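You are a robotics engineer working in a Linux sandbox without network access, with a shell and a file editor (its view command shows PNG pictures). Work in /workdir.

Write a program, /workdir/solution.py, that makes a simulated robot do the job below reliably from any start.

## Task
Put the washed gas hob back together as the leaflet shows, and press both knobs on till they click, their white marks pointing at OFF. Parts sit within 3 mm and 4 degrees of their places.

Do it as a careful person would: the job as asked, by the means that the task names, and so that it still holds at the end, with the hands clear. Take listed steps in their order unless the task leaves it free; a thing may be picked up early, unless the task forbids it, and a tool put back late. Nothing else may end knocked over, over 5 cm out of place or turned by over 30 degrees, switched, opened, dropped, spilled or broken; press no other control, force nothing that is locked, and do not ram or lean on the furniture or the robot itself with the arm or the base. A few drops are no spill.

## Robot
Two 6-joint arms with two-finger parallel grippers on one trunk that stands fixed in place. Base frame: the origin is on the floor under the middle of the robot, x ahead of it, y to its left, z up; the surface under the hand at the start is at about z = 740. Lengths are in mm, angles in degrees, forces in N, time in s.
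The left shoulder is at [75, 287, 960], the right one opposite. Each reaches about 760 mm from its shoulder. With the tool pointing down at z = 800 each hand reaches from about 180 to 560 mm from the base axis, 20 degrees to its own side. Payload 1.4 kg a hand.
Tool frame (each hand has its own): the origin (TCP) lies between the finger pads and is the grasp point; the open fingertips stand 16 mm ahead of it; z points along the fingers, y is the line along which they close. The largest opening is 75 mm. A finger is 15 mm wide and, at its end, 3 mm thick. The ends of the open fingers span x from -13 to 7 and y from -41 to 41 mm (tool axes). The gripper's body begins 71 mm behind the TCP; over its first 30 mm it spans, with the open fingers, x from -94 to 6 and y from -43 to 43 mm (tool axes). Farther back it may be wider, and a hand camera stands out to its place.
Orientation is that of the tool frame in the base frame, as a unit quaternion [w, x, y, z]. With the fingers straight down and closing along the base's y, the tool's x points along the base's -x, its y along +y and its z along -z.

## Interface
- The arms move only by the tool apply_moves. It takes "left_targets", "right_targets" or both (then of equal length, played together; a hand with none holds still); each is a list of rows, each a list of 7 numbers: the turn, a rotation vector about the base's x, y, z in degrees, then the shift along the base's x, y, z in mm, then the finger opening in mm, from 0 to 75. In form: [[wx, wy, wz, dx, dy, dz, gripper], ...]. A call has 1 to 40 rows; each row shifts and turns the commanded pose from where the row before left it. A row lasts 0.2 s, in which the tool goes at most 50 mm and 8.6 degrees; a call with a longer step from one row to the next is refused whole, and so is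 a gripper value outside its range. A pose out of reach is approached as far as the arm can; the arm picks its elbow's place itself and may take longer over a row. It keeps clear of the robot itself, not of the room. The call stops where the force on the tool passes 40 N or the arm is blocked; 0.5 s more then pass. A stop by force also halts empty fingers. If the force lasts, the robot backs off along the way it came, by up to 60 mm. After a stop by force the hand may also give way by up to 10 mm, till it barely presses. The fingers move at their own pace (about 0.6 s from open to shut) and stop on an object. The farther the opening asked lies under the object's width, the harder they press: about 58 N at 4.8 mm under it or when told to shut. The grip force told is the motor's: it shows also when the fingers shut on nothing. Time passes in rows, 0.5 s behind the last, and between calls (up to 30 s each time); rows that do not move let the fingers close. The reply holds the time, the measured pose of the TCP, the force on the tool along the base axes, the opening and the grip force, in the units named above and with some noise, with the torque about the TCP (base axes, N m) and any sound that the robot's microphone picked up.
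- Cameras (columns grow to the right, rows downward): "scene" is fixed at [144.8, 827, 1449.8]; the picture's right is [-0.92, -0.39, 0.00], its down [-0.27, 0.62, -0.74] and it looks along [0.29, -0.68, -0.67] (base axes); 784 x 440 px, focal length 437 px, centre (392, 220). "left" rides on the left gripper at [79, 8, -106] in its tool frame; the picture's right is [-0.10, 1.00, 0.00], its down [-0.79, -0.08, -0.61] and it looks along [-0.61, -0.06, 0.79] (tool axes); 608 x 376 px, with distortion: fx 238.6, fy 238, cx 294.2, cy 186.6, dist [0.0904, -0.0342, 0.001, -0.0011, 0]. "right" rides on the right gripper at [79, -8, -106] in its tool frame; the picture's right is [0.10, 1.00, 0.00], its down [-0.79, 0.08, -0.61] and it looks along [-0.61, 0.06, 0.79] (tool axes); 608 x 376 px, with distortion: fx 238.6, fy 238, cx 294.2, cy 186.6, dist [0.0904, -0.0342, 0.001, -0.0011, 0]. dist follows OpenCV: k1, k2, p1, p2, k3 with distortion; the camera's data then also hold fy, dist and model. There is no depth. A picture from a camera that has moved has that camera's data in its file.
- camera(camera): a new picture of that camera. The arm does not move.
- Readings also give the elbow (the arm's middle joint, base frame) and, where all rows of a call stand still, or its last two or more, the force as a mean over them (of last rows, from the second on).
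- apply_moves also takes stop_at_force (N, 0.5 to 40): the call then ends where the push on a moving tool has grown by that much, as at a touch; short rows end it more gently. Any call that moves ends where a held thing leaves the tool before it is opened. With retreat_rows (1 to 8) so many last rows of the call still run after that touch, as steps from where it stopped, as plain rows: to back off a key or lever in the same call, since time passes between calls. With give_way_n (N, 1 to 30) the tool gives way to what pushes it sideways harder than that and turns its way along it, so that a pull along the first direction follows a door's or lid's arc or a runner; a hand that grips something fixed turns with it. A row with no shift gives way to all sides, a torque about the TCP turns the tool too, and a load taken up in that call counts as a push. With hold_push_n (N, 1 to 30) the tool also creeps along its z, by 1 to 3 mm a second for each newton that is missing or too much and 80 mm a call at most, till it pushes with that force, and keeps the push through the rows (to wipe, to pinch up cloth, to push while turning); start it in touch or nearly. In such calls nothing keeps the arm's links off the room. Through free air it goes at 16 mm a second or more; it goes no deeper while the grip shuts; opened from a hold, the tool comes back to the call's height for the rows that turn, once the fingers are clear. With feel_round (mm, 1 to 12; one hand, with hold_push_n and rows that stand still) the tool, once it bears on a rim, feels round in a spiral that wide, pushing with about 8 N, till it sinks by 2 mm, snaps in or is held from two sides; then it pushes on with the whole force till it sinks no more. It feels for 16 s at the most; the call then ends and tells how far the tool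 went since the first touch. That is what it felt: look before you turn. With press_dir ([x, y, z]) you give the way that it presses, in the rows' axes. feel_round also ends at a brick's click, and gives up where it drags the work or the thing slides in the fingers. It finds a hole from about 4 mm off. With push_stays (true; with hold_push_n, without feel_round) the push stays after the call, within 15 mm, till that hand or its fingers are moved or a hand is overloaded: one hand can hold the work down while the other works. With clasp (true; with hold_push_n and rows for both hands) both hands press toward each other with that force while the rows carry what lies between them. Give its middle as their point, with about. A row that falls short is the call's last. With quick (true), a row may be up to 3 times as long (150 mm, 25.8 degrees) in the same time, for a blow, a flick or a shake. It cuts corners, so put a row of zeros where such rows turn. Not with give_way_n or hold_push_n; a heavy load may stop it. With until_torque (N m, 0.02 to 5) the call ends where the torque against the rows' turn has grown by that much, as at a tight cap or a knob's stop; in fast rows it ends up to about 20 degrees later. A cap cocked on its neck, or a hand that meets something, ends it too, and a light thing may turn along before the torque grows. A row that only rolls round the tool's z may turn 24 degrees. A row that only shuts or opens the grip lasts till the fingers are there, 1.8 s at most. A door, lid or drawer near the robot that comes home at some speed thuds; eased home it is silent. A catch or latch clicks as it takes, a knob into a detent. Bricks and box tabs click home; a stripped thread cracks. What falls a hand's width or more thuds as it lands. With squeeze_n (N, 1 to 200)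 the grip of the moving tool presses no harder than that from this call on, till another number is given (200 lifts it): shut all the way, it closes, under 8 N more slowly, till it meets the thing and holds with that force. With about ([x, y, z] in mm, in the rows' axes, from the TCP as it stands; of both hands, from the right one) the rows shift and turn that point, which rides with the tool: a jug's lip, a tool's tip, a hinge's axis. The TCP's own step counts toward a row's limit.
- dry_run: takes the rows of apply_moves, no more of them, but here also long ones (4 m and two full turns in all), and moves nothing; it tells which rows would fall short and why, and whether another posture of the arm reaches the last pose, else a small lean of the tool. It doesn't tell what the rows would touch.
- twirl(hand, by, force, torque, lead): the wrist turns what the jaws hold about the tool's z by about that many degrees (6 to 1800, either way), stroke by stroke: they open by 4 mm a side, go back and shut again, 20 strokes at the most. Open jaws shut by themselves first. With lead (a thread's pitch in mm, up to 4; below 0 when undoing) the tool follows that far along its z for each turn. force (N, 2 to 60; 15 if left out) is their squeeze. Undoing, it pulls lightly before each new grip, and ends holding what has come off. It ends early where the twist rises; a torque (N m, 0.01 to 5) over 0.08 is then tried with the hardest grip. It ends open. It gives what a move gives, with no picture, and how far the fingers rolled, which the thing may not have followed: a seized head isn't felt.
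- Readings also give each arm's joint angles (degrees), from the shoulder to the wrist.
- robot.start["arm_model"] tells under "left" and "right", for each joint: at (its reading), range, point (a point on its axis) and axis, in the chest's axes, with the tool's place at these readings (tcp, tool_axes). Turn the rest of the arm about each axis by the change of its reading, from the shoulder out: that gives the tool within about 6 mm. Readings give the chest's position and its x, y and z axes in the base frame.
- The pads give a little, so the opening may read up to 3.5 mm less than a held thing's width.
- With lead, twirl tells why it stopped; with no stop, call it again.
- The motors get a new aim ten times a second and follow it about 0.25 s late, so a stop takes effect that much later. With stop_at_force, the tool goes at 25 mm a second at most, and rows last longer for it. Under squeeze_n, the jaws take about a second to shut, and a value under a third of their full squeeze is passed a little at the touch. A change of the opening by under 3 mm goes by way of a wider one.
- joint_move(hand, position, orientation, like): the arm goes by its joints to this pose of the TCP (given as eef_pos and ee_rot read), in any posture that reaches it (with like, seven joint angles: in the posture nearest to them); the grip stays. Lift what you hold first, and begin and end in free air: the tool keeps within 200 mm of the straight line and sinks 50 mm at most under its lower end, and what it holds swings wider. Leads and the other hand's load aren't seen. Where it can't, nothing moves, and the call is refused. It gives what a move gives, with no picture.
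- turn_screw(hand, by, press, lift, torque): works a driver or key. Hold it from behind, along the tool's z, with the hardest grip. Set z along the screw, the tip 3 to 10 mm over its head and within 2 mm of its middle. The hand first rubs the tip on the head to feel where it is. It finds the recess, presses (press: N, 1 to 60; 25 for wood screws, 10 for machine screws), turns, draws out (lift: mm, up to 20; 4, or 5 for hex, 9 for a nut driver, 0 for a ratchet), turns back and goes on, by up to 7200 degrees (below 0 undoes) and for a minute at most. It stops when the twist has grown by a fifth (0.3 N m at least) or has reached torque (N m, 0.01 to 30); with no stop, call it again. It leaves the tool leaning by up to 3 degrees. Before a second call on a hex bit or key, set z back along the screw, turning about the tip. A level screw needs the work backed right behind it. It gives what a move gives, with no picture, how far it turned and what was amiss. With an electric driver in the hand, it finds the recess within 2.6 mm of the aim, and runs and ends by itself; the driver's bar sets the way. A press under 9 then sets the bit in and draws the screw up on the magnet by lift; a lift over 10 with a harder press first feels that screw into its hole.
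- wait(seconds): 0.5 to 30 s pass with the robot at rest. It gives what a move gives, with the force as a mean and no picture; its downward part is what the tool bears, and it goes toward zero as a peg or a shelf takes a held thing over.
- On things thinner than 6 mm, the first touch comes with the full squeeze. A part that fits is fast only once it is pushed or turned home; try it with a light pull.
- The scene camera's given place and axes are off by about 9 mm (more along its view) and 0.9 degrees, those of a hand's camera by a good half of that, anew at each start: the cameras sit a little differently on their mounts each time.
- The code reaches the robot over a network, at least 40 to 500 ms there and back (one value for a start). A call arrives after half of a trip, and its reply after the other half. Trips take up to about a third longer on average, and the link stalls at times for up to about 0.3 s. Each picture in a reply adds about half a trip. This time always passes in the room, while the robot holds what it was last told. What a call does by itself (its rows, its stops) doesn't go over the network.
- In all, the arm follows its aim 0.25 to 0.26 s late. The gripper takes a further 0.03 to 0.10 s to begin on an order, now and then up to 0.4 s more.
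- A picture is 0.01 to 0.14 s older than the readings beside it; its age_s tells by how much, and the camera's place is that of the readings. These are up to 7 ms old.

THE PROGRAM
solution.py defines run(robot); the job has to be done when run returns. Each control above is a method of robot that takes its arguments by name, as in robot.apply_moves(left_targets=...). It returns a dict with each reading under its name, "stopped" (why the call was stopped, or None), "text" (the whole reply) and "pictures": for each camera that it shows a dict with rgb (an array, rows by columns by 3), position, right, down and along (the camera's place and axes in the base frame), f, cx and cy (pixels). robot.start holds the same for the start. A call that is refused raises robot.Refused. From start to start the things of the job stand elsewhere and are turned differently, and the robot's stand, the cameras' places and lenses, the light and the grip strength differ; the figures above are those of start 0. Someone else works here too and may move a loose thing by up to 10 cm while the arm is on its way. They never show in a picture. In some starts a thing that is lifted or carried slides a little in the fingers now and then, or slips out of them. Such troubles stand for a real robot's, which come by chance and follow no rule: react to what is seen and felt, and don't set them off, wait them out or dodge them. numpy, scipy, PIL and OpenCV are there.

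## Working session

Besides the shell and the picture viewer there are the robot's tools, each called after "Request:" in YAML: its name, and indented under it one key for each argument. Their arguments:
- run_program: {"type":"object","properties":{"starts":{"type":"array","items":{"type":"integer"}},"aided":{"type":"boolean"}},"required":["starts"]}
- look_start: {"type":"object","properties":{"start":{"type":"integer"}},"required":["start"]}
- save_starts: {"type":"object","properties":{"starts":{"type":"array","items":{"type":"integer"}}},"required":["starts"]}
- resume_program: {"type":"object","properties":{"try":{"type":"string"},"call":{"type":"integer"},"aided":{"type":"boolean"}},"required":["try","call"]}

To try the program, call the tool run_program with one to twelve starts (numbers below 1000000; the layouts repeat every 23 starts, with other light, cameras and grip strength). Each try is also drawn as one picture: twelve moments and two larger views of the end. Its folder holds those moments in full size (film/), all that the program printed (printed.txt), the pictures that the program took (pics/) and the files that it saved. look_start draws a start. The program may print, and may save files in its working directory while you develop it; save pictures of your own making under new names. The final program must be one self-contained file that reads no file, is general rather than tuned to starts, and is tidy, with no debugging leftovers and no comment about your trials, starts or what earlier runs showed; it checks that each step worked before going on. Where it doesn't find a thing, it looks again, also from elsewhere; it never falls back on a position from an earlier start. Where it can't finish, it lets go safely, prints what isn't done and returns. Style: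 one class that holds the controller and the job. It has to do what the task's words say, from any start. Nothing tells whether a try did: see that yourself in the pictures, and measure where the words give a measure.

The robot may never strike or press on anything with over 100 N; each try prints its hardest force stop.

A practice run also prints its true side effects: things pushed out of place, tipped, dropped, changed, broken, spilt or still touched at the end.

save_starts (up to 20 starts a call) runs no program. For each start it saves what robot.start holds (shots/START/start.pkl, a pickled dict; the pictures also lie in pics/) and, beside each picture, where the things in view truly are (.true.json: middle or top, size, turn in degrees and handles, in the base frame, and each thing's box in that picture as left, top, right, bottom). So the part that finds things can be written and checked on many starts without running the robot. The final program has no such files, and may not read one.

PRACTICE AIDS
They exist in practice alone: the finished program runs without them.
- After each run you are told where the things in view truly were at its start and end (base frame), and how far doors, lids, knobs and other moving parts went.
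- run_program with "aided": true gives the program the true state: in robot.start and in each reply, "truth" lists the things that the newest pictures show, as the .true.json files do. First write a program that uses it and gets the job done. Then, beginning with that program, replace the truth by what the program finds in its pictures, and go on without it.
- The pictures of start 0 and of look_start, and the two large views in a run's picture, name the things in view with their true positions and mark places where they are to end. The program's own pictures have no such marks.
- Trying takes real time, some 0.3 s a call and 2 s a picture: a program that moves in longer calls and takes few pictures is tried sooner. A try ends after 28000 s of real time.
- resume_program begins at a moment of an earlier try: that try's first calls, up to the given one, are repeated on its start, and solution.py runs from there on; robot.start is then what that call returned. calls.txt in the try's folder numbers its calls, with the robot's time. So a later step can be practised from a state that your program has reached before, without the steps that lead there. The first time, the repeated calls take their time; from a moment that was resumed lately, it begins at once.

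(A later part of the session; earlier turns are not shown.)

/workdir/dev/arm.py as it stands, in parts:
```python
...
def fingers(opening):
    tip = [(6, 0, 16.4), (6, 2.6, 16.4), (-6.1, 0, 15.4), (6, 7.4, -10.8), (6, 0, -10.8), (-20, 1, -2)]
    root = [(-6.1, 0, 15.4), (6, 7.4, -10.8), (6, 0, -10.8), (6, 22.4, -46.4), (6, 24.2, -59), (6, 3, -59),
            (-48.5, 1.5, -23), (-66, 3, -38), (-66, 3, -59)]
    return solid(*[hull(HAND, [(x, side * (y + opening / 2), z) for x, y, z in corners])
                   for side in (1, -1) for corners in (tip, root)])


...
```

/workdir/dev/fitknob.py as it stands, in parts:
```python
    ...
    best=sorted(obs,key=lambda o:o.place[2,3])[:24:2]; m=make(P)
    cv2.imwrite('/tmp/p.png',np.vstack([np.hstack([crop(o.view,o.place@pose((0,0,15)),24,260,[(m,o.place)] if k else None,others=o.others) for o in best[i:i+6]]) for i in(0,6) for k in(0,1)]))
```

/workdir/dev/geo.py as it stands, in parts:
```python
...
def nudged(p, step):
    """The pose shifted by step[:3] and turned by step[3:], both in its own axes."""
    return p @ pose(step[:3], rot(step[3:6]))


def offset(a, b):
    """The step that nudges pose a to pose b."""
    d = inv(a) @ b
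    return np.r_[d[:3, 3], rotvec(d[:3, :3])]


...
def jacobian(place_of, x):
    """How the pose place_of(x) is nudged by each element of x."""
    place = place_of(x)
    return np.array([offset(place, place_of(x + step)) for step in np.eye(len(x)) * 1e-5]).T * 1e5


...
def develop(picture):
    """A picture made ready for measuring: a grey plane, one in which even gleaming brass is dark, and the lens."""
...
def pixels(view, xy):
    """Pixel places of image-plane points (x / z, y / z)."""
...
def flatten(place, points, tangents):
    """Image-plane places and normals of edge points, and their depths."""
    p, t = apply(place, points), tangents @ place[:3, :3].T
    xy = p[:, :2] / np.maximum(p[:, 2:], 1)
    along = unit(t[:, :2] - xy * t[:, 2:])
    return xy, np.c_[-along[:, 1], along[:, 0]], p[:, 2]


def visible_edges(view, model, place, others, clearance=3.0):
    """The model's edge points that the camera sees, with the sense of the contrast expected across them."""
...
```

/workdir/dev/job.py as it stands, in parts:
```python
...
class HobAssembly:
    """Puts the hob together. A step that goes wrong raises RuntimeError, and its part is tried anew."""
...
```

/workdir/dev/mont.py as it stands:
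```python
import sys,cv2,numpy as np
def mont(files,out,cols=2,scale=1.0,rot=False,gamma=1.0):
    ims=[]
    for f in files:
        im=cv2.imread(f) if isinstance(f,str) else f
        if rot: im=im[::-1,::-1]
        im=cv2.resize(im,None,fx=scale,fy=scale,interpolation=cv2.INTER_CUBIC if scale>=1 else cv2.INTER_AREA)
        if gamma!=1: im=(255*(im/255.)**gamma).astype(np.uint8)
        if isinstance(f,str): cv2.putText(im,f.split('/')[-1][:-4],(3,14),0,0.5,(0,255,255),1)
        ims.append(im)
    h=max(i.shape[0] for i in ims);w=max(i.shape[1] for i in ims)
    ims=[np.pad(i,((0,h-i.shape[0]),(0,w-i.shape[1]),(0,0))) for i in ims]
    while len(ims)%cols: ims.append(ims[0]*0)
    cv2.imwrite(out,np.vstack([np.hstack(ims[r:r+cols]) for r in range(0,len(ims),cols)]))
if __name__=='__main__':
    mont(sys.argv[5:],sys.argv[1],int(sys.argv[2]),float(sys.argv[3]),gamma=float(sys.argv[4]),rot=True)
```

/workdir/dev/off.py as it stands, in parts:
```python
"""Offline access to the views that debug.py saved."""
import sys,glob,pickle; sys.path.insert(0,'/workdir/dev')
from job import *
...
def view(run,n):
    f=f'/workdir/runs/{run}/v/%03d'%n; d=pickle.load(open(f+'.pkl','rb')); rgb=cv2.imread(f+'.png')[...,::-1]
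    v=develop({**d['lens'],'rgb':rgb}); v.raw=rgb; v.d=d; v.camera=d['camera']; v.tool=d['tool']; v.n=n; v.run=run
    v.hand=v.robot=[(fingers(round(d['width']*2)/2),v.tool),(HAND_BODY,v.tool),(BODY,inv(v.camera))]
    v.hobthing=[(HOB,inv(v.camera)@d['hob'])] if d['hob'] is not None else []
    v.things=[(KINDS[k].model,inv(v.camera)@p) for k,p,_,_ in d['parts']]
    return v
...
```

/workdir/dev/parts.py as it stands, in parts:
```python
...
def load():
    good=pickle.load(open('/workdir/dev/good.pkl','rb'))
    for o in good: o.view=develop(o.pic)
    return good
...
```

Request:
run_program:
  starts: [17,1,5,13]
  aided: true

```text
start 17: the program ran to its end; ended at 598 s after 249 calls; force stops 0; side effects: none; picture: runs/025_start17/film.png
truly, at the start (base frame, mm): gas hob middle [418.0, 102.0, 776.0], turned -84.0 degrees; drip ring middle [282.0, 421.0, 748.0], turned -98.0 degrees; large burner crown middle [227.0, -213.0, 749.0], turned -91.0 degrees; large burner cap middle [203.0, 219.0, 748.0], turned 8.0 degrees; pan support middle [479.0, 424.0, 765.0], turned 54.0 degrees; knob bezel middle [232.0, 148.0, 744.0], turned -90.0 degrees; drip ring middle [221.0, -347.0, 748.0], turned 159.0 degrees; small burner crown middle [212.0, 315.0, 749.0], turned 89.0 degrees; small burner cap middle [312.0, -217.0, 748.0], turned -81.0 degrees; pan support middle [545.0, -281.0, 765.0], turned 100.0 degrees; knob bezel middle [222.0, 90.0, 744.0], turned -1.0 degrees; hob knob middle [219.0, 18.0, 755.0], turned -73.0 degrees; hob knob middle [381.0, -262.0, 755.0], turned -137.0 degrees; leaflet middle [683.0, 48.0, 873.0], turned -92.0 degrees
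truly, at the end (base frame, mm): gas hob middle [418.0, 102.0, 776.0], turned -84.0 degrees; drip ring middle [442.0, 197.0, 798.0], turned -162.0 degrees; large burner cap middle [203.0, 219.0, 748.0], turned 8.0 degrees; pan support middle [479.0, 424.0, 765.0], turned 54.0 degrees; knob bezel middle [232.0, 148.0, 744.0], turned -90.0 degrees; drip ring middle [461.0, 11.0, 798.0], turned -92.0 degrees; small burner crown middle [461.0, 13.0, 811.0], turned -17.0 degrees; small burner cap middle [312.0, -217.0, 748.0], turned -81.0 degrees; pan support middle [545.0, -281.0, 765.0], turned 100.0 degrees; knob bezel middle [222.0, 90.0, 744.0], turned -1.0 degrees; hob knob middle [381.0, -262.0, 755.0], turned -137.0 degrees
Trying again: the small burner crown does not go down into its place
Trying again: the small burner crown is not where it was
Trying again: no grasp brings the large burner cap to its place
Trying again: no grasp brings the large burner cap to its place
Trying again: no grasp brings the large burner cap to its place
Trying again: no grasp brings the large burner cap to its place
Trying again: no grasp brings the large burner cap to its place
Trying again: no grasp brings the large burner cap to its place
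Trying again: no grasp brings the large burner cap to its place
Trying again: no grasp brings the large burner cap to its place
Trying again: no grasp brings the large burner cap to its place
Trying again: no grasp brings the large burner cap to its place
Not in place: large burner cap, small burner cap, pan support, pan support, knob bezel, knob bezel, hob knob, hob knob

start 1: the program ran to its end; ended at 818 s after 383 calls; force stops 0; side effects: none; picture: runs/025_start1/film.png
truly, at the start (base frame, mm): gas hob middle [615.0, -40.0, 776.0], turned -90.0 degrees; drip ring middle [502.0, 332.0, 748.0], turned 124.0 degrees; large burner crown middle [454.0, -301.0, 749.0], turned -87.0 degrees; large burner cap middle [415.0, 124.0, 748.0], turned -103.0 degrees; pan support middle [682.0, 289.0, 765.0], turned -86.0 degrees; knob bezel middle [452.0, 44.0, 744.0], turned -98.0 degrees; drip ring middle [532.0, -424.0, 748.0], turned -154.0 degrees; small burner crown middle [471.0, 207.0, 749.0], turned -41.0 degrees; small burner cap middle [405.0, -175.0, 748.0], turned -85.0 degrees; pan support middle [755.0, -386.0, 765.0], turned 138.0 degrees; knob bezel middle [443.0, -111.0, 744.0], turned -106.0 degrees; hob knob middle [441.0, -29.0, 755.0], turned 88.0 degrees; hob knob middle [556.0, -313.0, 755.0], turned 22.0 degrees; pot of basil middle [90.0, 720.0, 1000.0], turned 90.0 degrees; colander middle [330.0, 780.0, 953.0], turned 110.0 degrees
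truly, at the end (base frame, mm): gas hob middle [615.0, -40.0, 776.0], turned -90.0 degrees; drip ring middle [650.0, 53.0, 798.0], turned 117.0 degrees; large burner crown middle [650.0, 53.0, 811.0], turned -36.0 degrees; large burner cap middle [650.0, 53.0, 822.0], turned -83.0 degrees; pan support middle [650.0, 53.0, 815.0], turned -90.0 degrees; knob bezel middle [528.0, 53.0, 794.0], turned -129.0 degrees; drip ring middle [650.0, -133.0, 798.0], turned -105.0 degrees; small burner crown middle [649.0, -133.0, 811.0], turned -61.0 degrees; small burner cap middle [650.0, -132.0, 822.0], turned -85.0 degrees; pan support middle [649.0, -134.0, 815.0], turned -180.0 degrees; knob bezel middle [527.0, -132.0, 794.0], turned -96.0 degrees; hob knob middle [527.0, 53.0, 814.0], turned -90.0 degrees; hob knob middle [527.0, -133.0, 814.0], turned -88.0 degrees; pot of basil middle [90.0, 720.0, 1000.0], turned 90.0 degrees; colander middle [330.0, 780.0, 953.0], turned 110.0 degrees
The hob is put together.

start 5: the program ran to its end; ended at 744 s after 378 calls; force stops 0; side effects: none; picture: runs/025_start5/film.png
truly, at the start (base frame, mm): gas hob middle [593.0, 79.0, 776.0], turned -90.0 degrees; drip ring middle [383.0, 423.0, 748.0], turned -48.0 degrees; large burner crown middle [512.0, -177.0, 749.0], turned -162.0 degrees; large burner cap middle [411.0, 250.0, 748.0], turned 169.0 degrees; pan support middle [685.0, 441.0, 765.0], turned 147.0 degrees; knob bezel middle [383.0, 169.0, 744.0], turned -68.0 degrees; drip ring middle [389.0, -336.0, 748.0], turned 50.0 degrees; small burner crown middle [510.0, 354.0, 749.0], turned 174.0 degrees; small burner cap middle [378.0, -142.0, 748.0], turned -94.0 degrees; pan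 support middle [648.0, -272.0, 765.0], turned 172.0 degrees; knob bezel middle [422.0, 17.0, 744.0], turned -68.0 degrees; hob knob middle [371.0, -45.0, 755.0], turned -4.0 degrees; hob knob middle [515.0, -300.0, 755.0], turned 0.0 degrees
truly, at the end (base frame, mm): gas hob middle [593.0, 79.0, 776.0], turned -90.0 degrees; drip ring middle [625.0, 172.0, 798.0], turned -91.0 degrees; large burner crown middle [627.0, 172.0, 811.0], turned -122.0 degrees; large burner cap middle [628.0, 172.0, 822.0], turned 169.0 degrees; pan support middle [627.0, 173.0, 815.0], turned 180.0 degrees; knob bezel middle [505.0, 172.0, 794.0], turned -47.0 degrees; drip ring middle [628.0, -14.0, 798.0], turned 170.0 degrees; small burner crown middle [627.0, -14.0, 811.0], turned 134.0 degrees; small burner cap middle [628.0, -14.0, 822.0], turned -64.0 degrees; pan support middle [628.0, -13.0, 815.0], turned 180.0 degrees; knob bezel middle [505.0, -15.0, 794.0], turned -88.0 degrees; hob knob middle [505.0, 172.0, 814.0], turned -90.0 degrees; hob knob middle [505.0, -14.0, 814.0], turned -89.0 degrees
Trying again: the right hand is held up on its way
Trying again: the right arm was stopped: stopped in row 12 (right hand): the arm was blocked; the commanded pose is now the measured one
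The hob is put together.

start 13: the program ran to its end; ended at 998 s after 468 calls; force stops 0; side effects: none; picture: runs/025_start13/film.png
truly, at the start (base frame, mm): gas hob middle [586.0, -69.0, 776.0], turned -87.0 degrees; drip ring middle [410.0, 304.0, 748.0], turned 2.0 degrees; large burner crown middle [385.0, -414.0, 749.0], turned 179.0 degrees; large burner cap middle [372.0, 90.0, 748.0], turned -80.0 degrees; pan support middle [598.0, 247.0, 765.0], turned -106.0 degrees; knob bezel middle [404.0, -33.0, 744.0], turned -98.0 degrees; drip ring middle [367.0, -529.0, 748.0], turned -79.0 degrees; small burner crown middle [434.0, 176.0, 749.0], turned 128.0 degrees; small burner cap middle [405.0, -210.0, 748.0], turned -31.0 degrees; pan support middle [701.0, -441.0, 765.0], turned -160.0 degrees; knob bezel middle [322.0, -50.0, 744.0], turned -140.0 degrees; hob knob middle [492.0, -326.0, 755.0], turned -150.0 degrees; hob knob middle [397.0, -296.0, 755.0], turned -133.0 degrees; potato middle [580.0, 690.0, 937.0], turned 90.0 degrees
truly, at the end (base frame, mm): gas hob middle [586.0, -69.0, 776.0], turned -87.0 degrees; drip ring middle [616.0, 25.0, 798.0], turned 9.0 degrees; large burner crown middle [615.0, 26.0, 811.0], turned -75.0 degrees; large burner cap middle [616.0, 25.0, 822.0], turned -46.0 degrees; pan support middle [615.0, 25.0, 815.0], turned -87.0 degrees; knob bezel middle [494.0, 19.0, 794.0], turned -99.0 degrees; drip ring middle [626.0, -161.0, 798.0], turned -37.0 degrees; small burner crown middle [625.0, -161.0, 811.0], turned 119.0 degrees; small burner cap middle [626.0, -161.0, 822.0], turned -13.0 degrees; pan support middle [624.0, -160.0, 815.0], turned -177.0 degrees; knob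 bezel middle [312.0, -59.0, 744.0], turned -142.0 degrees; hob knob middle [492.0, -326.0, 755.0], turned -150.0 degrees; hob knob middle [397.0, -296.0, 755.0], turned -133.0 degrees
Trying again: the fingers closed to 0.0 mm on the large burner crown
Trying again: the large burner crown is not where it was
Trying again: the fingers closed to 0.0 mm on the small burner crown
Trying again: the fingers closed to 0.0 mm on the small burner cap
Trying again: the small burner cap lies elsewhere than planned
Trying again: the fingers closed to 0.0 mm on the small burner cap
Trying again: the small burner cap lies elsewhere than planned
Trying again: the small burner cap is not where it was
Trying again: the fingers closed to 0.0 mm on the knob bezel
Trying again: the fingers closed to 0.0 mm on the knob bezel
Trying again: the knob bezel is not where it was
Trying again: the fingers closed to 0.0 mm on the knob bezel
Trying again: the fingers closed to 0.0 mm on the knob bezel
Trying again: the knob bezel is not where it was
Trying again: the knob bezel is not where it was
Trying again: the knob bezel is not where it was
Trying again: the knob bezel is not where it was
Trying again: the knob bezel is not where it was
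Trying again: the knob bezel is not where it was
Not in place: knob bezel, hob knob, hob knob
```

```bash
cd /workdir; grep -E "PLAN|TROUBLE|SEARCH|heard|END|^[0-9]+ [0-9]+ (left|right) \[" runs/025_start13/log.txt | cut -c1-200; dev/lg 025_start13 1 31 cross | grep look
```

```text
31 77 PLAN drip ring left grip (0, 51.4, -15) tilt 27 az 20 -> 23 cost 1.0 final [622.1  25.1 791. ] 0.5s
59 160 PLAN drip ring right grip (0, 51.4, -15) tilt 20 az -10 -> 43 cost 0.5 final [ 633.  -160.6  791. ] 0.5s
87 216 PLAN large burner crown right grip (0, 0, 0) tilt 45 az -60 -> 33 cost 3.4 final [622.1  25.1 802. ] 0.4s
93 232 TROUBLE the fingers closed to 0.0 mm on the large burner crown
95 236 PLAN large burner crown right grip (0, 0, 0) tilt 45 az 20 -> 33 cost 3.6 final [622.1  25.1 802. ] 0.3s
97 243 TROUBLE the large burner crown is not where it was
99 247 SEARCH large burner crown [ 394.  -413.9  740. ]
101 252 PLAN large burner crown right grip (0, 0, 0) tilt 45 az -20 -> 33 cost 2.7 final [622.1  25.1 802. ] 0.2s
135 311 PLAN small burner crown right grip (0, 0, 0) tilt 34 az 70 -> 23 cost 2.7 final [ 633.  -160.6  802. ] 0.3s
150 338 TROUBLE the fingers closed to 0.0 mm on the small burner crown
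152 341 PLAN small burner crown right grip (0, 0, 0) tilt 40 az 30 -> 13 cost 2.9 final [ 633.  -160.6  802. ] 0.2s
194 409 PLAN large burner cap left grip (0, 0, 0) tilt 45 az -50 -> -17 cost 3.8 final [622.1  25.1 814. ] 0.2s
221 463 PLAN small burner cap right grip (0, 0, 0) tilt 34 az 20 -> 13 cost 1.4 final [ 633.  -160.6  814. ] 0.2s
232 489 TROUBLE the fingers closed to 0.0 mm on the small burner cap
234 493 PLAN small burner cap right grip (0, 0, 0) tilt 34 az -20 -> 13 cost 1.9 final [ 633.  -160.6  814. ] 0.2s
236 497 TROUBLE the small burner cap lies elsewhere than planned
238 502 PLAN small burner cap right grip (0, 0, 0) tilt 45 az 40 -> 13 cost 4.2 final [ 633.  -160.6  814. ] 0.4s
244 514 TROUBLE the fingers closed to 0.0 mm on the small burner cap
246 518 PLAN small burner cap right grip (0, 0, 0) tilt 34 az -0 -> 13 cost 4.4 final [ 633.  -160.6  814. ] 0.2s
248 523 TROUBLE the small burner cap lies elsewhere than planned
250 528 PLAN small burner cap right grip (0, 0, 0) tilt 50 az -0 -> 13 cost 6.2 final [ 633.  -160.6  814. ] 1.1s
255 536 TROUBLE the small burner cap is not where it was
257 541 SEARCH small burner cap [ 451.4 -181.8  741.1]
259 545 PLAN small burner cap right grip (0, 0, 0) tilt 50 az 10 -> 13 cost 9.9 final [ 633.  -160.6  814. ] 1.1s
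281 585 PLAN pan support left grip (-47, 0, 0) tilt 40 az -16 -> 3 cost 2.4 final [622.1  25.1 791. ] 0.0s
315 652 PLAN pan support right grip (-47, 0, 0) tilt 45 az 20 -> 3 cost 2.5 final [ 633.  -160.6  791. ] 0.0s
347 717 PLAN knob bezel right grip (0, 0, 0) tilt 27 az 30 -> 33 cost 0.8 final [500.3  17.9 791. ] 0.3s
355 732 TROUBLE the fingers closed to 0.0 mm on the knob bezel
357 736 PLAN knob bezel left grip (0, 0, 0) tilt 27 az -30 -> -27 cost 0.9 final [500.3  17.9 791. ] 0.3s
380 783 PLAN knob bezel right grip (0, 0, 0) tilt 11 az 40 -> 3 cost 0.3 final [ 511.2 -167.8  791. ] 0.3s
389 808 TROUBLE the fingers closed to 0.0 mm on the knob bezel
391 812 PLAN knob bezel right grip (0, 0, 0) tilt 11 az 80 -> 3 cost 0.6 final [ 511.2 -167.8  791. ] 0.3s
396 820 TROUBLE the knob bezel is not where it was
398 825 SEARCH knob bezel [328.1 -48.3 740.8]
400 828 PLAN knob bezel right grip (0, 0, 0) tilt 11 az 0 -> 3 cost 0.7 final [ 511.2 -167.8  791. ] 0.3s
410 846 TROUBLE the fingers closed to 0.0 mm on the knob bezel
412 850 PLAN knob bezel right grip (0, 0, 0) tilt 11 az 120 -> 3 cost 1.2 final [ 511.2 -167.8  791. ] 0.3s
418 865 TROUBLE the fingers closed to 0.0 mm on the knob bezel
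420 868 PLAN knob bezel right grip (0, 0, 0) tilt 11 az -40 -> 3 cost 1.4 final [ 511.2 -167.8  791. ] 0.3s
423 879 TROUBLE the knob bezel is not where it was
425 883 SEARCH knob bezel [330.4 -56.4 740.4]
427 890 PLAN knob bezel right grip (0, 0, 0) tilt 34 az 60 -> 13 cost 1.5 final [ 511.2 -167.8  791. ] 0.3s
432 899 TROUBLE the knob bezel is not where it was
434 904 SEARCH knob bezel [319.4 -60.5 741. ]
436 908 PLAN knob bezel right grip (0, 0, 0) tilt 34 az 100 -> 13 cost 2.3 final [ 511.2 -167.8  791. ] 0.3s
441 919 TROUBLE the knob bezel is not where it was
443 923 SEARCH knob bezel [318.7 -60.8 741. ]
445 929 PLAN knob bezel left grip (0, 0, 0) tilt 45 az -60 -> -47 cost 3.0 final [ 511.2 -167.8  791. ] 0.3s
448 943 TROUBLE the knob bezel is not where it was
450 948 SEARCH knob bezel [319.6 -60.7 740. ]
453 960 PLAN knob bezel right grip (0, 0, 0) tilt -12 az 20 -> 113 cost 3.0 final [ 511.2 -167.8  791. ] 0.3s
455 966 TROUBLE the knob bezel is not where it was
457 970 SEARCH knob bezel [319.5 -60.4 740.1]
459 974 PLAN knob bezel right grip (0, 0, 0) tilt 34 az 40 -> 13 cost 3.1 final [ 511.2 -167.8  791. ] 0.3s
464 984 TROUBLE the knob bezel is not where it was
468 998 END real 717s cpu 108
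468 998 left [-0.03, 0.53, -0.44, -1.4, -0.56, -1.68, 0.0, 0.3, 0.11, 0.39, -0.41, 0.0, -0.14, 0.03, 0.02, -0.01, 0.0, -0.01] [-1.6 -2.8 -0.9] [ 0.2 -1.1  0.4] [ 2.2 -3.4 -5.1] -2.622080877043028
468 998 right [0.01, 0.57, 0.1, 0.34, -1.01, 1.4, 0.0, 0.25, 0.3, 0.24, -0.35, 0.0, -0.13, 0.04, 0.05, 0.02, -0.03, -0.0] [11.3 -0.9 -1.5] [ 0.  -1.2  0.7] [-0.9  2.3 15.3] 4.441213588520558
4 look 1 left hob 0.91 797 innov [5.5 -1.9 -5.7 | -0.4 -1.9 0.2]
6 look 2 left hob 0.95 725 innov [4.1 6.6 0.3 | -0.3 -0.2 0.1]
8 look 3 left hob 0.93 761 innov [0.3 -1.2 0.4 | 0.2 0.2 0.3]
10 look 4 left hob 0.94 802 innov [-0.2 0.6 0.3 | -0.1 0 -0.1]
12 look 5 left hob 0.93 527 innov [0 -1.0 -0.1 | 0.1 -0.1 -0.1]
14 look 6 left hob 0.92 538 innov [0.3 -0.5 -0.3 | 0.4 -0.2 -0.2]
16 look 7 left hob 0.94 542 innov [0.2 -0.3 -0.2 | 0 0 0.0]
19 look 8 right hob 0.93 810 innov [-17.2 -3.5 21.5 | 1.4 0.1 -1.9]
21 look 9 right hob 0.92 692 innov [5.8 10.5 -4.3 | -0.6 0.2 -0.1]
23 look 10 right hob 0.94 622 innov [0.5 -2.9 -0.7 | 0.2 0.1 -0.3]
25 look 11 right hob 0.92 740 innov [0.2 0.4 -0.4 | 0 -0.1 0.1]
27 look 12 right hob 0.96 455 innov [-0.2 0.4 -0.8 | 0 -0.1 0.0]
29 look 13 right hob 0.95 407 innov [0.9 0.9 1.7 | -0.4 0.2 -0.0]
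31 look 14 right hob 0.94 311 innov [-0.4 1.7 0.1 | -0.2 0 -0.0]
```

```bash
cd /workdir; cat dev/util.py | sed -n 15,40p; cat > /tmp/fing.py <<'E'
import sys; sys.path.insert(0,'/workdir/dev')
from off import *
run=sys.argv[1]; ims=[]
for n in map(int,sys.argv[2:]):
    v=view(run,n); im=(255*np.clip(v.rgb/200,0,1)**.6).astype('u1')[...,::-1].copy(); im=cv2.resize(im,None,fx=2,fy=2,interpolation=cv2.INTER_CUBIC)
    m,p=v.robot[0]; e=visible_edges(v,m,p,v.robot[1:])
    for q in pixels(v,flatten(p,e.points,e.tangents)[0]): cv2.circle(im,(int((q[0]*2+.5)*8),int((q[1]*2+.5)*8)),10,(0,255,0),-1,shift=3)
    im=im[::-1,::-1][:460,200:1000].copy(); cv2.putText(im,str(n),(3,14),0,.5,(0,255,255),1); ims.append(im)
if len(ims)%2: ims.append(0*ims[0])
cv2.imwrite('/tmp/p.png',np.vstack([np.hstack(ims[i:i+2]) for i in range(0,len(ims),2)]))
E
python3 /tmp/fing.py 025_start13 7 8 9 13
```

```text
    return out
def draw(view,things,others=(),k=3,crop=True,gamma=.6,allp=False,pad=12):
    im=(255*np.clip(view.rgb/200,0,1)**gamma).astype('u1')[...,::-1].copy()
    im=cv2.resize(im,None,fx=k,fy=k,interpolation=cv2.INTER_CUBIC); U=[]
    for i,(m,p) in enumerate(things):
        oth=list(others)+[t for j,t in enumerate(things) if j!=i]
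        e=visible_edges(view,m,p,oth)
        if not len(e.points): continue
        uv=pixels(view,flatten(p,e.points,e.tangents)[0]); U.append(uv)
        for (u,v),s in zip(uv,e.sense):
            cv2.circle(im,(int((u+.5)*k*8-4),int((v+.5)*k*8-4)),int(max(8,k*np.ptp(uv,axis=0).max()/40)),(0,255,0) if s else (255,0,255),-1,shift=3)
    if crop and U:
        U=np.vstack(U); a=np.maximum(U.min(0)-pad,0).astype(int)*k; b=(U.max(0)+pad).astype(int)*k; im=im[a[1]:b[1],a[0]:b[0]]
    return im[::-1,::-1].copy()
def fitsize(ims,w,h):
    return [cv2.resize(i,None,fx=min(w/i.shape[1],h/i.shape[0]),fy=min(w/i.shape[1],h/i.shape[0]),interpolation=cv2.INTER_AREA) for i in ims]
def bundle(make,P,free,obs,iters=6,reach=2,verbose=True):
    """obs: list of namespaces view, place, prior, anchor, others. Fits dims P[free] and each pose."""
    for it in range(iters):
        m=make(P); ms=[make({**P,k:P[k]+.003}) for k in free]
        H=np.eye(len(free))*.5; g=np.zeros(len(free)); tot=0;cnt=0
        for o in obs:
            oth=o.others(o) if callable(o.others) else o.others
            f=fit(o.view,m,o.anchor,o.prior,oth,reaches=(reach+1,reach),start=o.place); o.place=f.place; o.share=f.share
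            e=visible_edges(o.view,m,o.place,oth)
            if len(e.points)<8: continue
```

View /tmp/p.png

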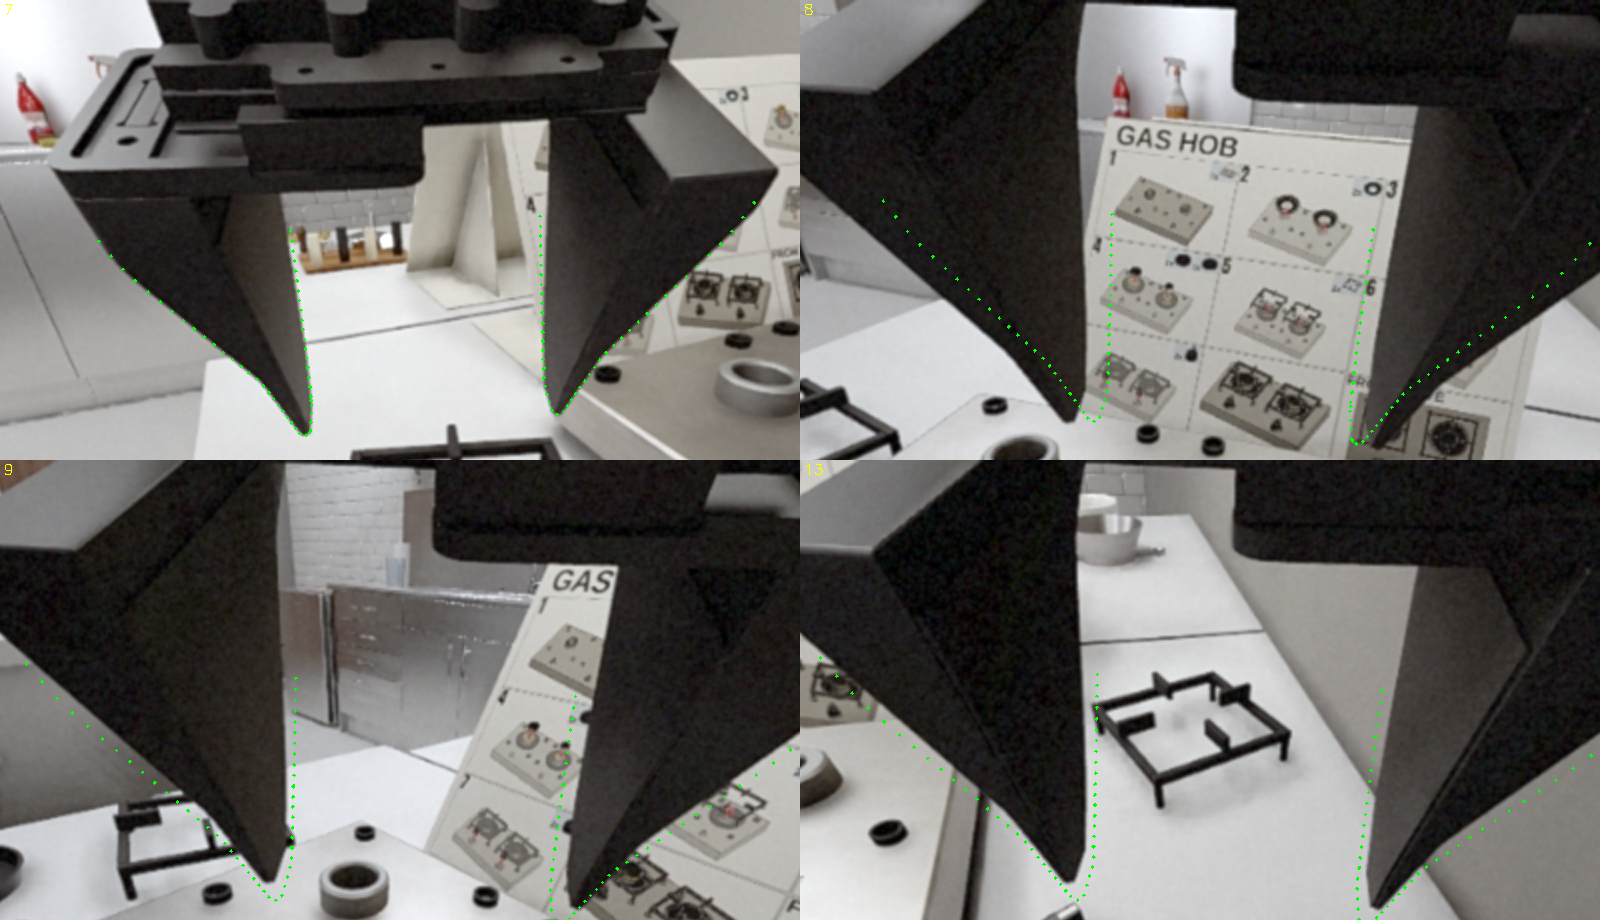

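```bash
cd /workdir; cat > /tmp/t.py <<'E'
import sys; sys.path.insert(0,'/workdir/dev')
from off import *
def wide(v,mount,width,zs=(-20,-10,0,10,20,30)):
    place=inv(mount); F=fingers(round(width*2)/2); best=[]
    def tic(x): return inv(nudged(mount,x))
    R=jacobian(tic,np.zeros(6)); prior=np.linalg.inv(R@np.diag(np.r_[6,6,12,np.radians([.6,.6,.6])]**2)@R.T)
    for z in zs:
      for x,y in ((0,0),(7,0),(-7,0),(0,7),(0,-7)):
        st=tic(np.array([x,y,z,0,0,0.]))
        f=fit(v,F,place,prior,[(HAND_BODY,st)],(16,10,6,4,3,2),st); best.append((f.share,f.count,offset(mount,inv(f.place))))
    best.sort(key=lambda b:-b[0]); return best
for n in (8,9,13):
    v=view('025_start13',n); st=pickle.load(open('shots/13/start.pkl','rb'))
    s=HobAssembly(SimpleNamespace(start=st)); b=wide(v,s.arms[1].mount,75)
    print(n,[ '%.2f'%x[0] for x in b[::3]],b[0][2][:3],np.degrees(b[0][2][3:]))
for n in range(25):
    st=pickle.load(open(f'shots/{n}/start.pkl','rb')); s=HobAssembly(SimpleNamespace(start=st)); o=[]
    for a in s.arms:
        b=wide(develop(st['pictures'][a.name]),a.mount,75,(-15,0,15)); o+=['%.2f(%d)'%(b[0][0],sum(x[0]>b[0][0]-.06 for x in b)),b[0][2][:3].round(1),'f %.0f'%st['pictures'][a.name]['f']]
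    print(n,*o)
E
time python3 /tmp/t.py
```

```text
8 ['0.86', '0.79', '0.71', '0.65', '0.54', '0.46', '0.41', '0.38', '0.35', '0.20'] [-0.77 -2.12 20.72] [-0.12 -0.08  0.12]
9 ['0.79', '0.78', '0.73', '0.69', '0.66', '0.53', '0.43', '0.39', '0.37', '0.32'] [-0.9  -2.3  21.02] [-0.19 -0.02  0.09]
13 ['0.92', '0.89', '0.84', '0.82', '0.78', '0.75', '0.73', '0.45', '0.40', '0.34'] [-0.77 -2.12 20.96] [-0.11 -0.06  0.13]
0 0.91(3) [-3.4 -0.4 -1.9] f 239 0.82(3) [-0.6  3.3 11.2] f 239
1 0.98(4) [ 0.3 -5.  -7.9] f 239 0.89(3) [-1.7 -0.8  8.7] f 239
2 0.98(2) [ 0.6 -2.2  6. ] f 239 0.84(6) [-5.1  2.5  8.4] f 239
3 0.99(2) [-5.4 -4.3  0.6] f 239 0.84(3) [-1.   0.2  5.8] f 239
4 0.88(5) [ 4.7 -2.2  2.5] f 239 0.88(2) [ 3.7 -0.5  6.3] f 239
5 0.97(2) [-2.7 -0.6 -2.7] f 239 0.89(2) [ 2.8 -7.   0.7] f 239
6 0.95(2) [ 2.3 -2.3  1.3] f 239 0.89(2) [ 0.4  5.2 -3.8] f 239
7 0.90(3) [ 0.2 -1.4  7.8] f 239 0.89(2) [5.2 3.3 3.6] f 239
8 0.93(3) [-1.9  1.6  6.2] f 239 0.82(5) [-1.3 -2.6  3.7] f 239
9 0.94(2) [-1.   0.7 -0.2] f 239 0.92(3) [ 2.2 -2.3  7.6] f 239
10 0.91(2) [ -0.9   3.5 -10.7] f 239 0.99(2) [ 0.9 -5.3 -5.4] f 239
11 0.93(2) [-2.3  1.  -3.4] f 239 0.86(3) [ 0.7  4.1 -5.5] f 239
12 0.93(3) [1.4 0.6 7.8] f 239 0.87(3) [2.3 4.9 3.1] f 239
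13 0.95(4) [ 1.3 -2.8 -5.2] f 239 0.91(3) [-0.8 -2.3 20.9] f 239
14 0.99(1) [-2.3 -3.2 -6.7] f 239 0.87(4) [ 0.6 -2.6 -2.9] f 239
15 0.91(3) [-3.5 -2.1 13. ] f 239 0.90(3) [-2.2  1.2 11.8] f 239
16 0.91(2) [-3.3  2.5 -0.7] f 239 0.95(2) [ 0.8 -2.2 -0.2] f 239
17 0.94(2) [ 3.   1.3 -5.8] f 239 0.85(3) [-0.6  5.6  9.9] f 239
18 0.89(5) [0.8 3.8 2.7] f 239 0.79(5) [ 0.8  4.7 -1.2] f 239
19 0.92(5) [ 4.7 -4.6  6. ] f 239 0.91(4) [ 5.5 -2.2 -1.1] f 239
20 0.93(2) [-0.   2.6 -0.6] f 239 0.90(4) [-4.9 -2.3 10. ] f 239
21 0.92(2) [-2.8 -0.4 -2.5] f 239 0.81(2) [ 1.   1.3 -0.6] f 239
22 0.90(3) [ 2.7  3.4 -0.6] f 239 0.87(3) [-0.  -2.2 10.4] f 239
23 0.94(5) [ 4.3 -2.6  6.8] f 239 0.88(5) [-3.  -7.  10.2] f 239
24 0.94(1) [ 0.8 -8.9  2.1] f 239 0.87(1) [ 0.4 -2.1 -0.8] f 239
real	0m25.085s
user	0m24.962s
sys	0m0.119s
```

```bash
cd /workdir; grep -E "PLAN|TROUBLE|SEARCH|END|^[0-9]+ [0-9]+ (left|right) \[" runs/025_start5/log.txt | cut -c1-200; n=$(grep -m1 TROUBLE runs/025_start5/log.txt | cut -d' ' -f1); W=220 dev/lg 025_start5 $((n-3)) $((n+8))
```

```text
31 76 PLAN drip ring left grip (0, -51.4, 15) tilt 20 az 0 -> -40 cost 0.4 final [615.9 167.5 791. ] 0.5s
64 161 PLAN drip ring right grip (0, -51.4, 15) tilt 34 az -10 -> -10 cost 1.4 final [615.2 -18.4 791. ] 0.5s
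67 177 TROUBLE the right hand is held up on its way
69 181 PLAN drip ring right grip (0, -51.4, 15) tilt 34 az 30 -> -10 cost 2.1 final [615.2 -18.4 791. ] 0.5s
70 184 TROUBLE the right arm was stopped: stopped in row 12 (right hand): the arm was blocked; the commanded pose is now the measured one
72 188 PLAN drip ring right grip (0, 51.4, -15) tilt 34 az -50 -> 70 cost 2.4 final [615.2 -18.4 791. ] 0.9s
92 228 PLAN large burner crown right grip (0, 0, 0) tilt 34 az 20 -> 40 cost 6.2 RELAY [493.5  75.  791. ] 1.0s
110 259 PLAN large burner crown left grip (0, 0, 0) tilt 34 az -30 -> -10 cost 1.2 final [615.9 167.5 802. ] 0.2s
137 308 PLAN small burner crown left grip (0, 0, 0) tilt 45 az 10 -> -30 cost 3.1 final [615.2 -18.4 802. ] 0.2s
161 347 PLAN large burner cap left grip (0, 0, 0) tilt 34 az -10 -> -10 cost 2.4 final [615.9 167.5 814. ] 0.2s
181 383 PLAN small burner cap left grip (0, 0, 0) tilt 45 az -60 -> -30 cost 3.1 final [615.2 -18.4 814. ] 0.3s
199 416 PLAN pan support left grip (-47, 0, 0) tilt 45 az -33 -> -0 cost 4.1 final [615.9 167.5 791. ] 0.0s
236 479 PLAN pan support right grip (-47, 0, 0) tilt 40 az -8 -> -0 cost 2.0 final [615.2 -18.4 791. ] 0.0s
270 541 PLAN knob bezel left grip (0, 0, 0) tilt 11 az -20 -> -0 cost 0.2 final [493.9 168.  791. ] 0.3s
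295 587 PLAN knob bezel left grip (0, 0, 0) tilt 27 az -10 -> -30 cost 1.2 final [493.2 -18.  791. ] 0.3s
315 620 PLAN hob knob left grip (0, 0, 0) tilt 3 az 7 -> -80 cost 2.1 final [493.9 168.  800. ] 0.3s
341 665 PLAN hob knob right grip (0, 0, 0) tilt 27 az 79 -> -10 cost 3.2 final [493.2 -18.  800. ] 0.2s
378 744 END real 623s cpu 94
378 744 left [-0.2, 0.13, 0.0, 2.34, -1.03, 1.48, 0.0, 0.14, 0.49, 0.31, -0.27, 0.0, -0.14, 0.04, 0.04, 0.02, -0.05, -0.01] [ 0.7 -1.3 -0.9] [-0.  -0.5  0.4] [-2.7 -1.2 -2.7] -2.6287603363577063
378 744 right [0.14, -0.41, -0.09, -1.2, 1.02, -1.05, 0.0, 0.41, 0.23, 0.4, 0.05, 0.0, -0.15, -0.01, 0.02, 0.01, -0.01, -0.02] [-18.5  -4.7  -0.4] [-0.1 -0.8 -0.4] [ 1.8 -7.2  1. ] -1.1473988225617038
64 look 27 left hob 0.89 484 innov [0.5 -0.4 1.2 | 0 0.1 0.1]
64 examine drip ring q 0.75 share 0.75 n 212 [-1.1 -0.7 -0.5 | 0.1 -0.2 0.0]
64 examine drip ring q 0.69 share 0.69 n 217 [-1.3 -0.8 -0.3 | 0 0 0.0]
64 SEATED drip ring True [-1.1 -0.7 -0.5 | 0.1 -0.2 0.0]
64 INSTALL drip ring 1 real 184 cpu 55
64 PLAN drip ring right grip (0, -51.4, 15) tilt 34 az -10 -> -10 cost 1.4 final [615.2 -18.4 791.] 0.5s
65 cross left [220. 417.3 1020.] err [0.9 -1. 1.]
66 REPLY ['the right forearm leant on something, up to 32 N']
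67 REPLY ['the right forearm leant on something, up to 23 N']
67 TROUBLE the right hand is held up on its way
67 RECOVER left None 17.4
67 RECOVER right None 19.2
68 fingers 33.2 33.3 moved [0. 0. 0.]
69 drive [0. 0. 40.] err [-1.1 1.3 -1.] bias [0. -0.1 -0.1 -0. 0. 0.]
69 PLAN drip ring right grip (0, -51.4, 15) tilt 34 az 30 -> -10 cost 2.1 final [615.2 -18.4 791.] 0.5s
70 REPLY ['the right forearm leant on something, up to 15 N', 'stopped in row 12 (right hand): the arm was blocked; the commanded pose is now the measured one']
70 TROUBLE the right arm was stopped: stopped in row 12 (right hand): the arm was blocked; the commanded pose is now the measured one
70 RECOVER left None 17.4
70 RECOVER right None 19.2
71 fingers 33.2 33.3 moved [0.1 0.5 0.]
72 REPLY ['the right forearm leant on something, up to 5 N']
72 drive [-0. 0. 40.] err [-0.3 0.6 -1.6] bias [0. -0.1 -0.3 0.1 0. 0.]
72 PLAN drip ring right grip (0, 51.4, -15) tilt 34 az -50 -> 70 cost 2.4 final [615.2 -18.4 791.] 0.9s
73 cross right [415.2 -299.1 800.2] err [3.5 -0.3 2.]
74 look 28 right hob 0.00 0 innov [-0.1 -0.2 0 | 0 0 -0.0]
74 examine drip ring q 0.70 share 0.70 n 157 [1.2 0.6 0.3 | -0.1 0 -0.0]
75 drive [-2.2 0.8 -19.7] err [0.9 -0.4 0.8] bias [0. -0. -0.1 0.2 0. 0.]
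```

```bash
cd /workdir; grep -E "PLAN|TROUBLE|SEARCH|SEATED|END|^[0-9]+ [0-9]+ (left|right) \[" runs/025_start17/log.txt | cut -c1-200 | uniq -f2 | head -30
```

```text
31 88 PLAN drip ring left grip (0, -51.4, 15) tilt 11 az 30 -> -34 cost 0.4 final [422.6 195.2 791. ] 1.1s
53 163 SEATED drip ring True [0.9 -0.1 -0.4 | -0.0 0.2 -0.0]
53 163 PLAN drip ring right grip (0, 51.4, -15) tilt 11 az -50 -> 56 cost 1.0 final [442.2  10.3 791. ] 0.6s
80 220 SEATED drip ring True [-1.0 0.2 -0.3 | -0.0 0.0 0.0]
80 220 PLAN large burner crown right grip (0, 0, 0) tilt -12 az 60 -> -40 cost 7.7 RELAY [311.1  89.9 791. ] 0.8s
99 260 PLAN large burner crown left grip (0, 0, 0) tilt 11 az -40 -> -14 cost 0.7 final [422.6 195.2 802. ] 0.3s
124 311 SEATED large burner crown True [0.0 0.3 0.4 | 0.2 -0.2 -0.0]
124 311 PLAN small burner crown left grip (0, 0, 0) tilt -26 az 40 -> 66 cost 5.6 final [442.2  10.3 802. ] 0.3s
173 400 TROUBLE the small burner crown does not go down into its place
197 449 PLAN small burner crown left grip (0, 0, 0) tilt -19 az -40 -> 56 cost 7.3 final [442.2  10.3 802. ] 1.2s
199 458 TROUBLE the small burner crown is not where it was
201 463 SEARCH small burner crown [194.  312.6 743.4]
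203 468 PLAN small burner crown left grip (0, 0, 0) tilt 11 az 70 -> -34 cost 1.8 final [442.2  10.3 802. ] 0.3s
224 510 SEATED small burner crown True [0.3 0.1 0.1 | 0.1 -0.0 0.0]
224 510 TROUBLE no grasp brings the large burner cap to its place
249 598 END real 490s cpu 90
249 598 left [-0.01, 0.04, 0.84, 4.35, -0.17, 0.07, 0.0, 0.43, 0.23, 0.63, -0.29, 0.0, -0.15, 0.05, 0.02, 0.01, -0.06, -0.0] [ 2.5 -1.3 -3.6] [-0.  -1.2 -0.1] [ 2.9  0.9 -5.4] -3.388006720646516
249 598 right [0.04, 0.3, -0.37, -0.6, -0.1, 2.81, 0.0, 0.26, -0.0, 0.1, -0.21, 0.0, -0.15, 0.01, -0.0, -0.01, 0.03, 0.03] [-23.   -2.3  -3.5] [-0.1 -0.8  0.2] [-0.7  5.4 10. ] -4.761307912576049
```

```bash
cd /workdir; grep -h "leant\|blocked\|touch" runs/*/log.txt | cut -c1-150 | awk '{$1="";$2="";print}' | sort | uniq -c | sort -rn | head -20; python3 - <<'E'
import sys; sys.path.insert(0,'/workdir/dev')
from off import *
rec=pickle.load(open('runs/025_start5/rec.pkl','rb'))
def pts(q):
    b=np.array([q[1],q[1]+q[2]-FOREARM_CRANK,q[1]+q[2]+q[3]]); L=np.array([UPPER_ARM,FOREARM,WRIST])
    r=SHOULDER_OFFSET+np.cumsum(L*np.sin(b)); z=960+np.cumsum(L*np.cos(b)); return np.c_[r,z].round(0).tolist()
for r in rec:
    if 64<=r['n']<=76: print(r['n'],r['side'],'q0',np.degrees(r['q0']).round(0),'q',np.degrees(r['q']).round(0),pts(r['q']))
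E
grep -n "" runs/025_start5/calls.txt | sed -n 64,72p | cut -c1-200; ls runs/025_start5/film
```

```text
      1   TROUBLE the right arm was stopped: stopped in row 12 (right hand): the arm was blocked; the commanded pose is now the measured one
      1   TROUBLE the left arm was stopped: stopped in row 27 (left hand): the arm was blocked; the commanded pose is now the measured one
      1   TROUBLE the left arm was stopped: stopped in row 15 (left hand): the arm was blocked; the commanded pose is now the measured one
      1   REPLY ['the right forearm leant on something, up to 5 N']
      1   REPLY ['the right forearm leant on something, up to 32 N']
      1   REPLY ['the right forearm leant on something, up to 23 N']
      1   REPLY ['the right forearm leant on something, up to 15 N', 'stopped in row 12 (right hand): the arm was blocked; the commanded pose is now th
      1   REPLY ['stops so far: 1', 'stopped in row 8 (left hand): the arm was blocked; the commanded pose is now the measured one']
      1   REPLY ['stopped in row 27 (left hand): the arm was blocked; the commanded pose is now the measured one']
      1   REPLY ['stopped in row 15 (left hand): the arm was blocked; the commanded pose is now the measured one']
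65 1 q0 [-22.  54.  57.  44.   5. -23.] q [ 35. -19. 110.  72.  -3. -17.] [[-67.0, 1209.0], [179.0, 1266.0], [202.0, 1195.0]]
69 -1 q0 [-19.  11. 138. -14.  19.   6.] q [-19.   4. 134.  -4.  19.   6.] [[40.0, 1223.0], [248.0, 1081.0], [301.0, 1029.0]]
72 -1 q0 [-18.  -2. 113.  29.  21.  12.] q [-18.  -2. 105.  38.  21.  12.] [[9.0, 1224.0], [261.0, 1230.0], [308.0, 1173.0]]
73 -1 q0 [-18.  -2. 105.  38.  21.  12.] q [ 12.  34. 106.  35. -37. -54.] [[167.0, 1179.0], [370.0, 1030.0], [376.0, 957.0]]
75 -1 q0 [ 12.  34. 106.  35. -37. -54.] q [ 12.  36. 107.  32. -37. -54.] [[177.0, 1173.0], [371.0, 1011.0], [376.0, 938.0]]
76 -1 q0 [ 12.  36. 107.  32. -37. -54.] q [ 12.  39. 108.  28. -37. -54.] [[186.0, 1165.0], [369.0, 992.0], [375.0, 918.0]]
64:64 161.5 s camera
65:65 170.4 s apply_moves
66:66 175.5 s apply_moves
67:67 176.9 s apply_moves
68:68 178.1 s apply_moves
69:69 180.6 s apply_moves
70:70 184.2 s apply_moves
71:71 185.4 s apply_moves
72:72 187.8 s apply_moves
00_0s.png
01_27s.png
02_60s.png
03_118s.png
04_156s.png
05_211s.png
06_249s.png
07_314s.png
08_396s.png
09_499s.png
10_620s.png
11_744s.png
```

```bash
cd /workdir; cat shots/5/pics/000_scene.json; python3 - <<'E'
import cv2,numpy as np,glob
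fs=['shots/5/pics/000_scene.png']+[f'runs/025_start5/film/{n}.png' for n in ('01_27s','04_156s','05_211s')]
ims=[cv2.resize(((cv2.imread(f)/255.)**.6*255).astype('u1'),(784,440)) for f in fs]
cv2.imwrite('/tmp/p.png',np.vstack([np.hstack(ims[:2]),np.hstack(ims[2:])]))
E
```

```text
{"position": [287.4, 647.1, 1661.5], "right": [-0.9576, -0.288, 0.0], "down": [-0.2399, 0.7975, -0.5536], "along": [0.1594, -0.5301, -0.8328], "f": 388.8, "cx": 392.0, "cy": 220.0, "age_s": 0.047}
```

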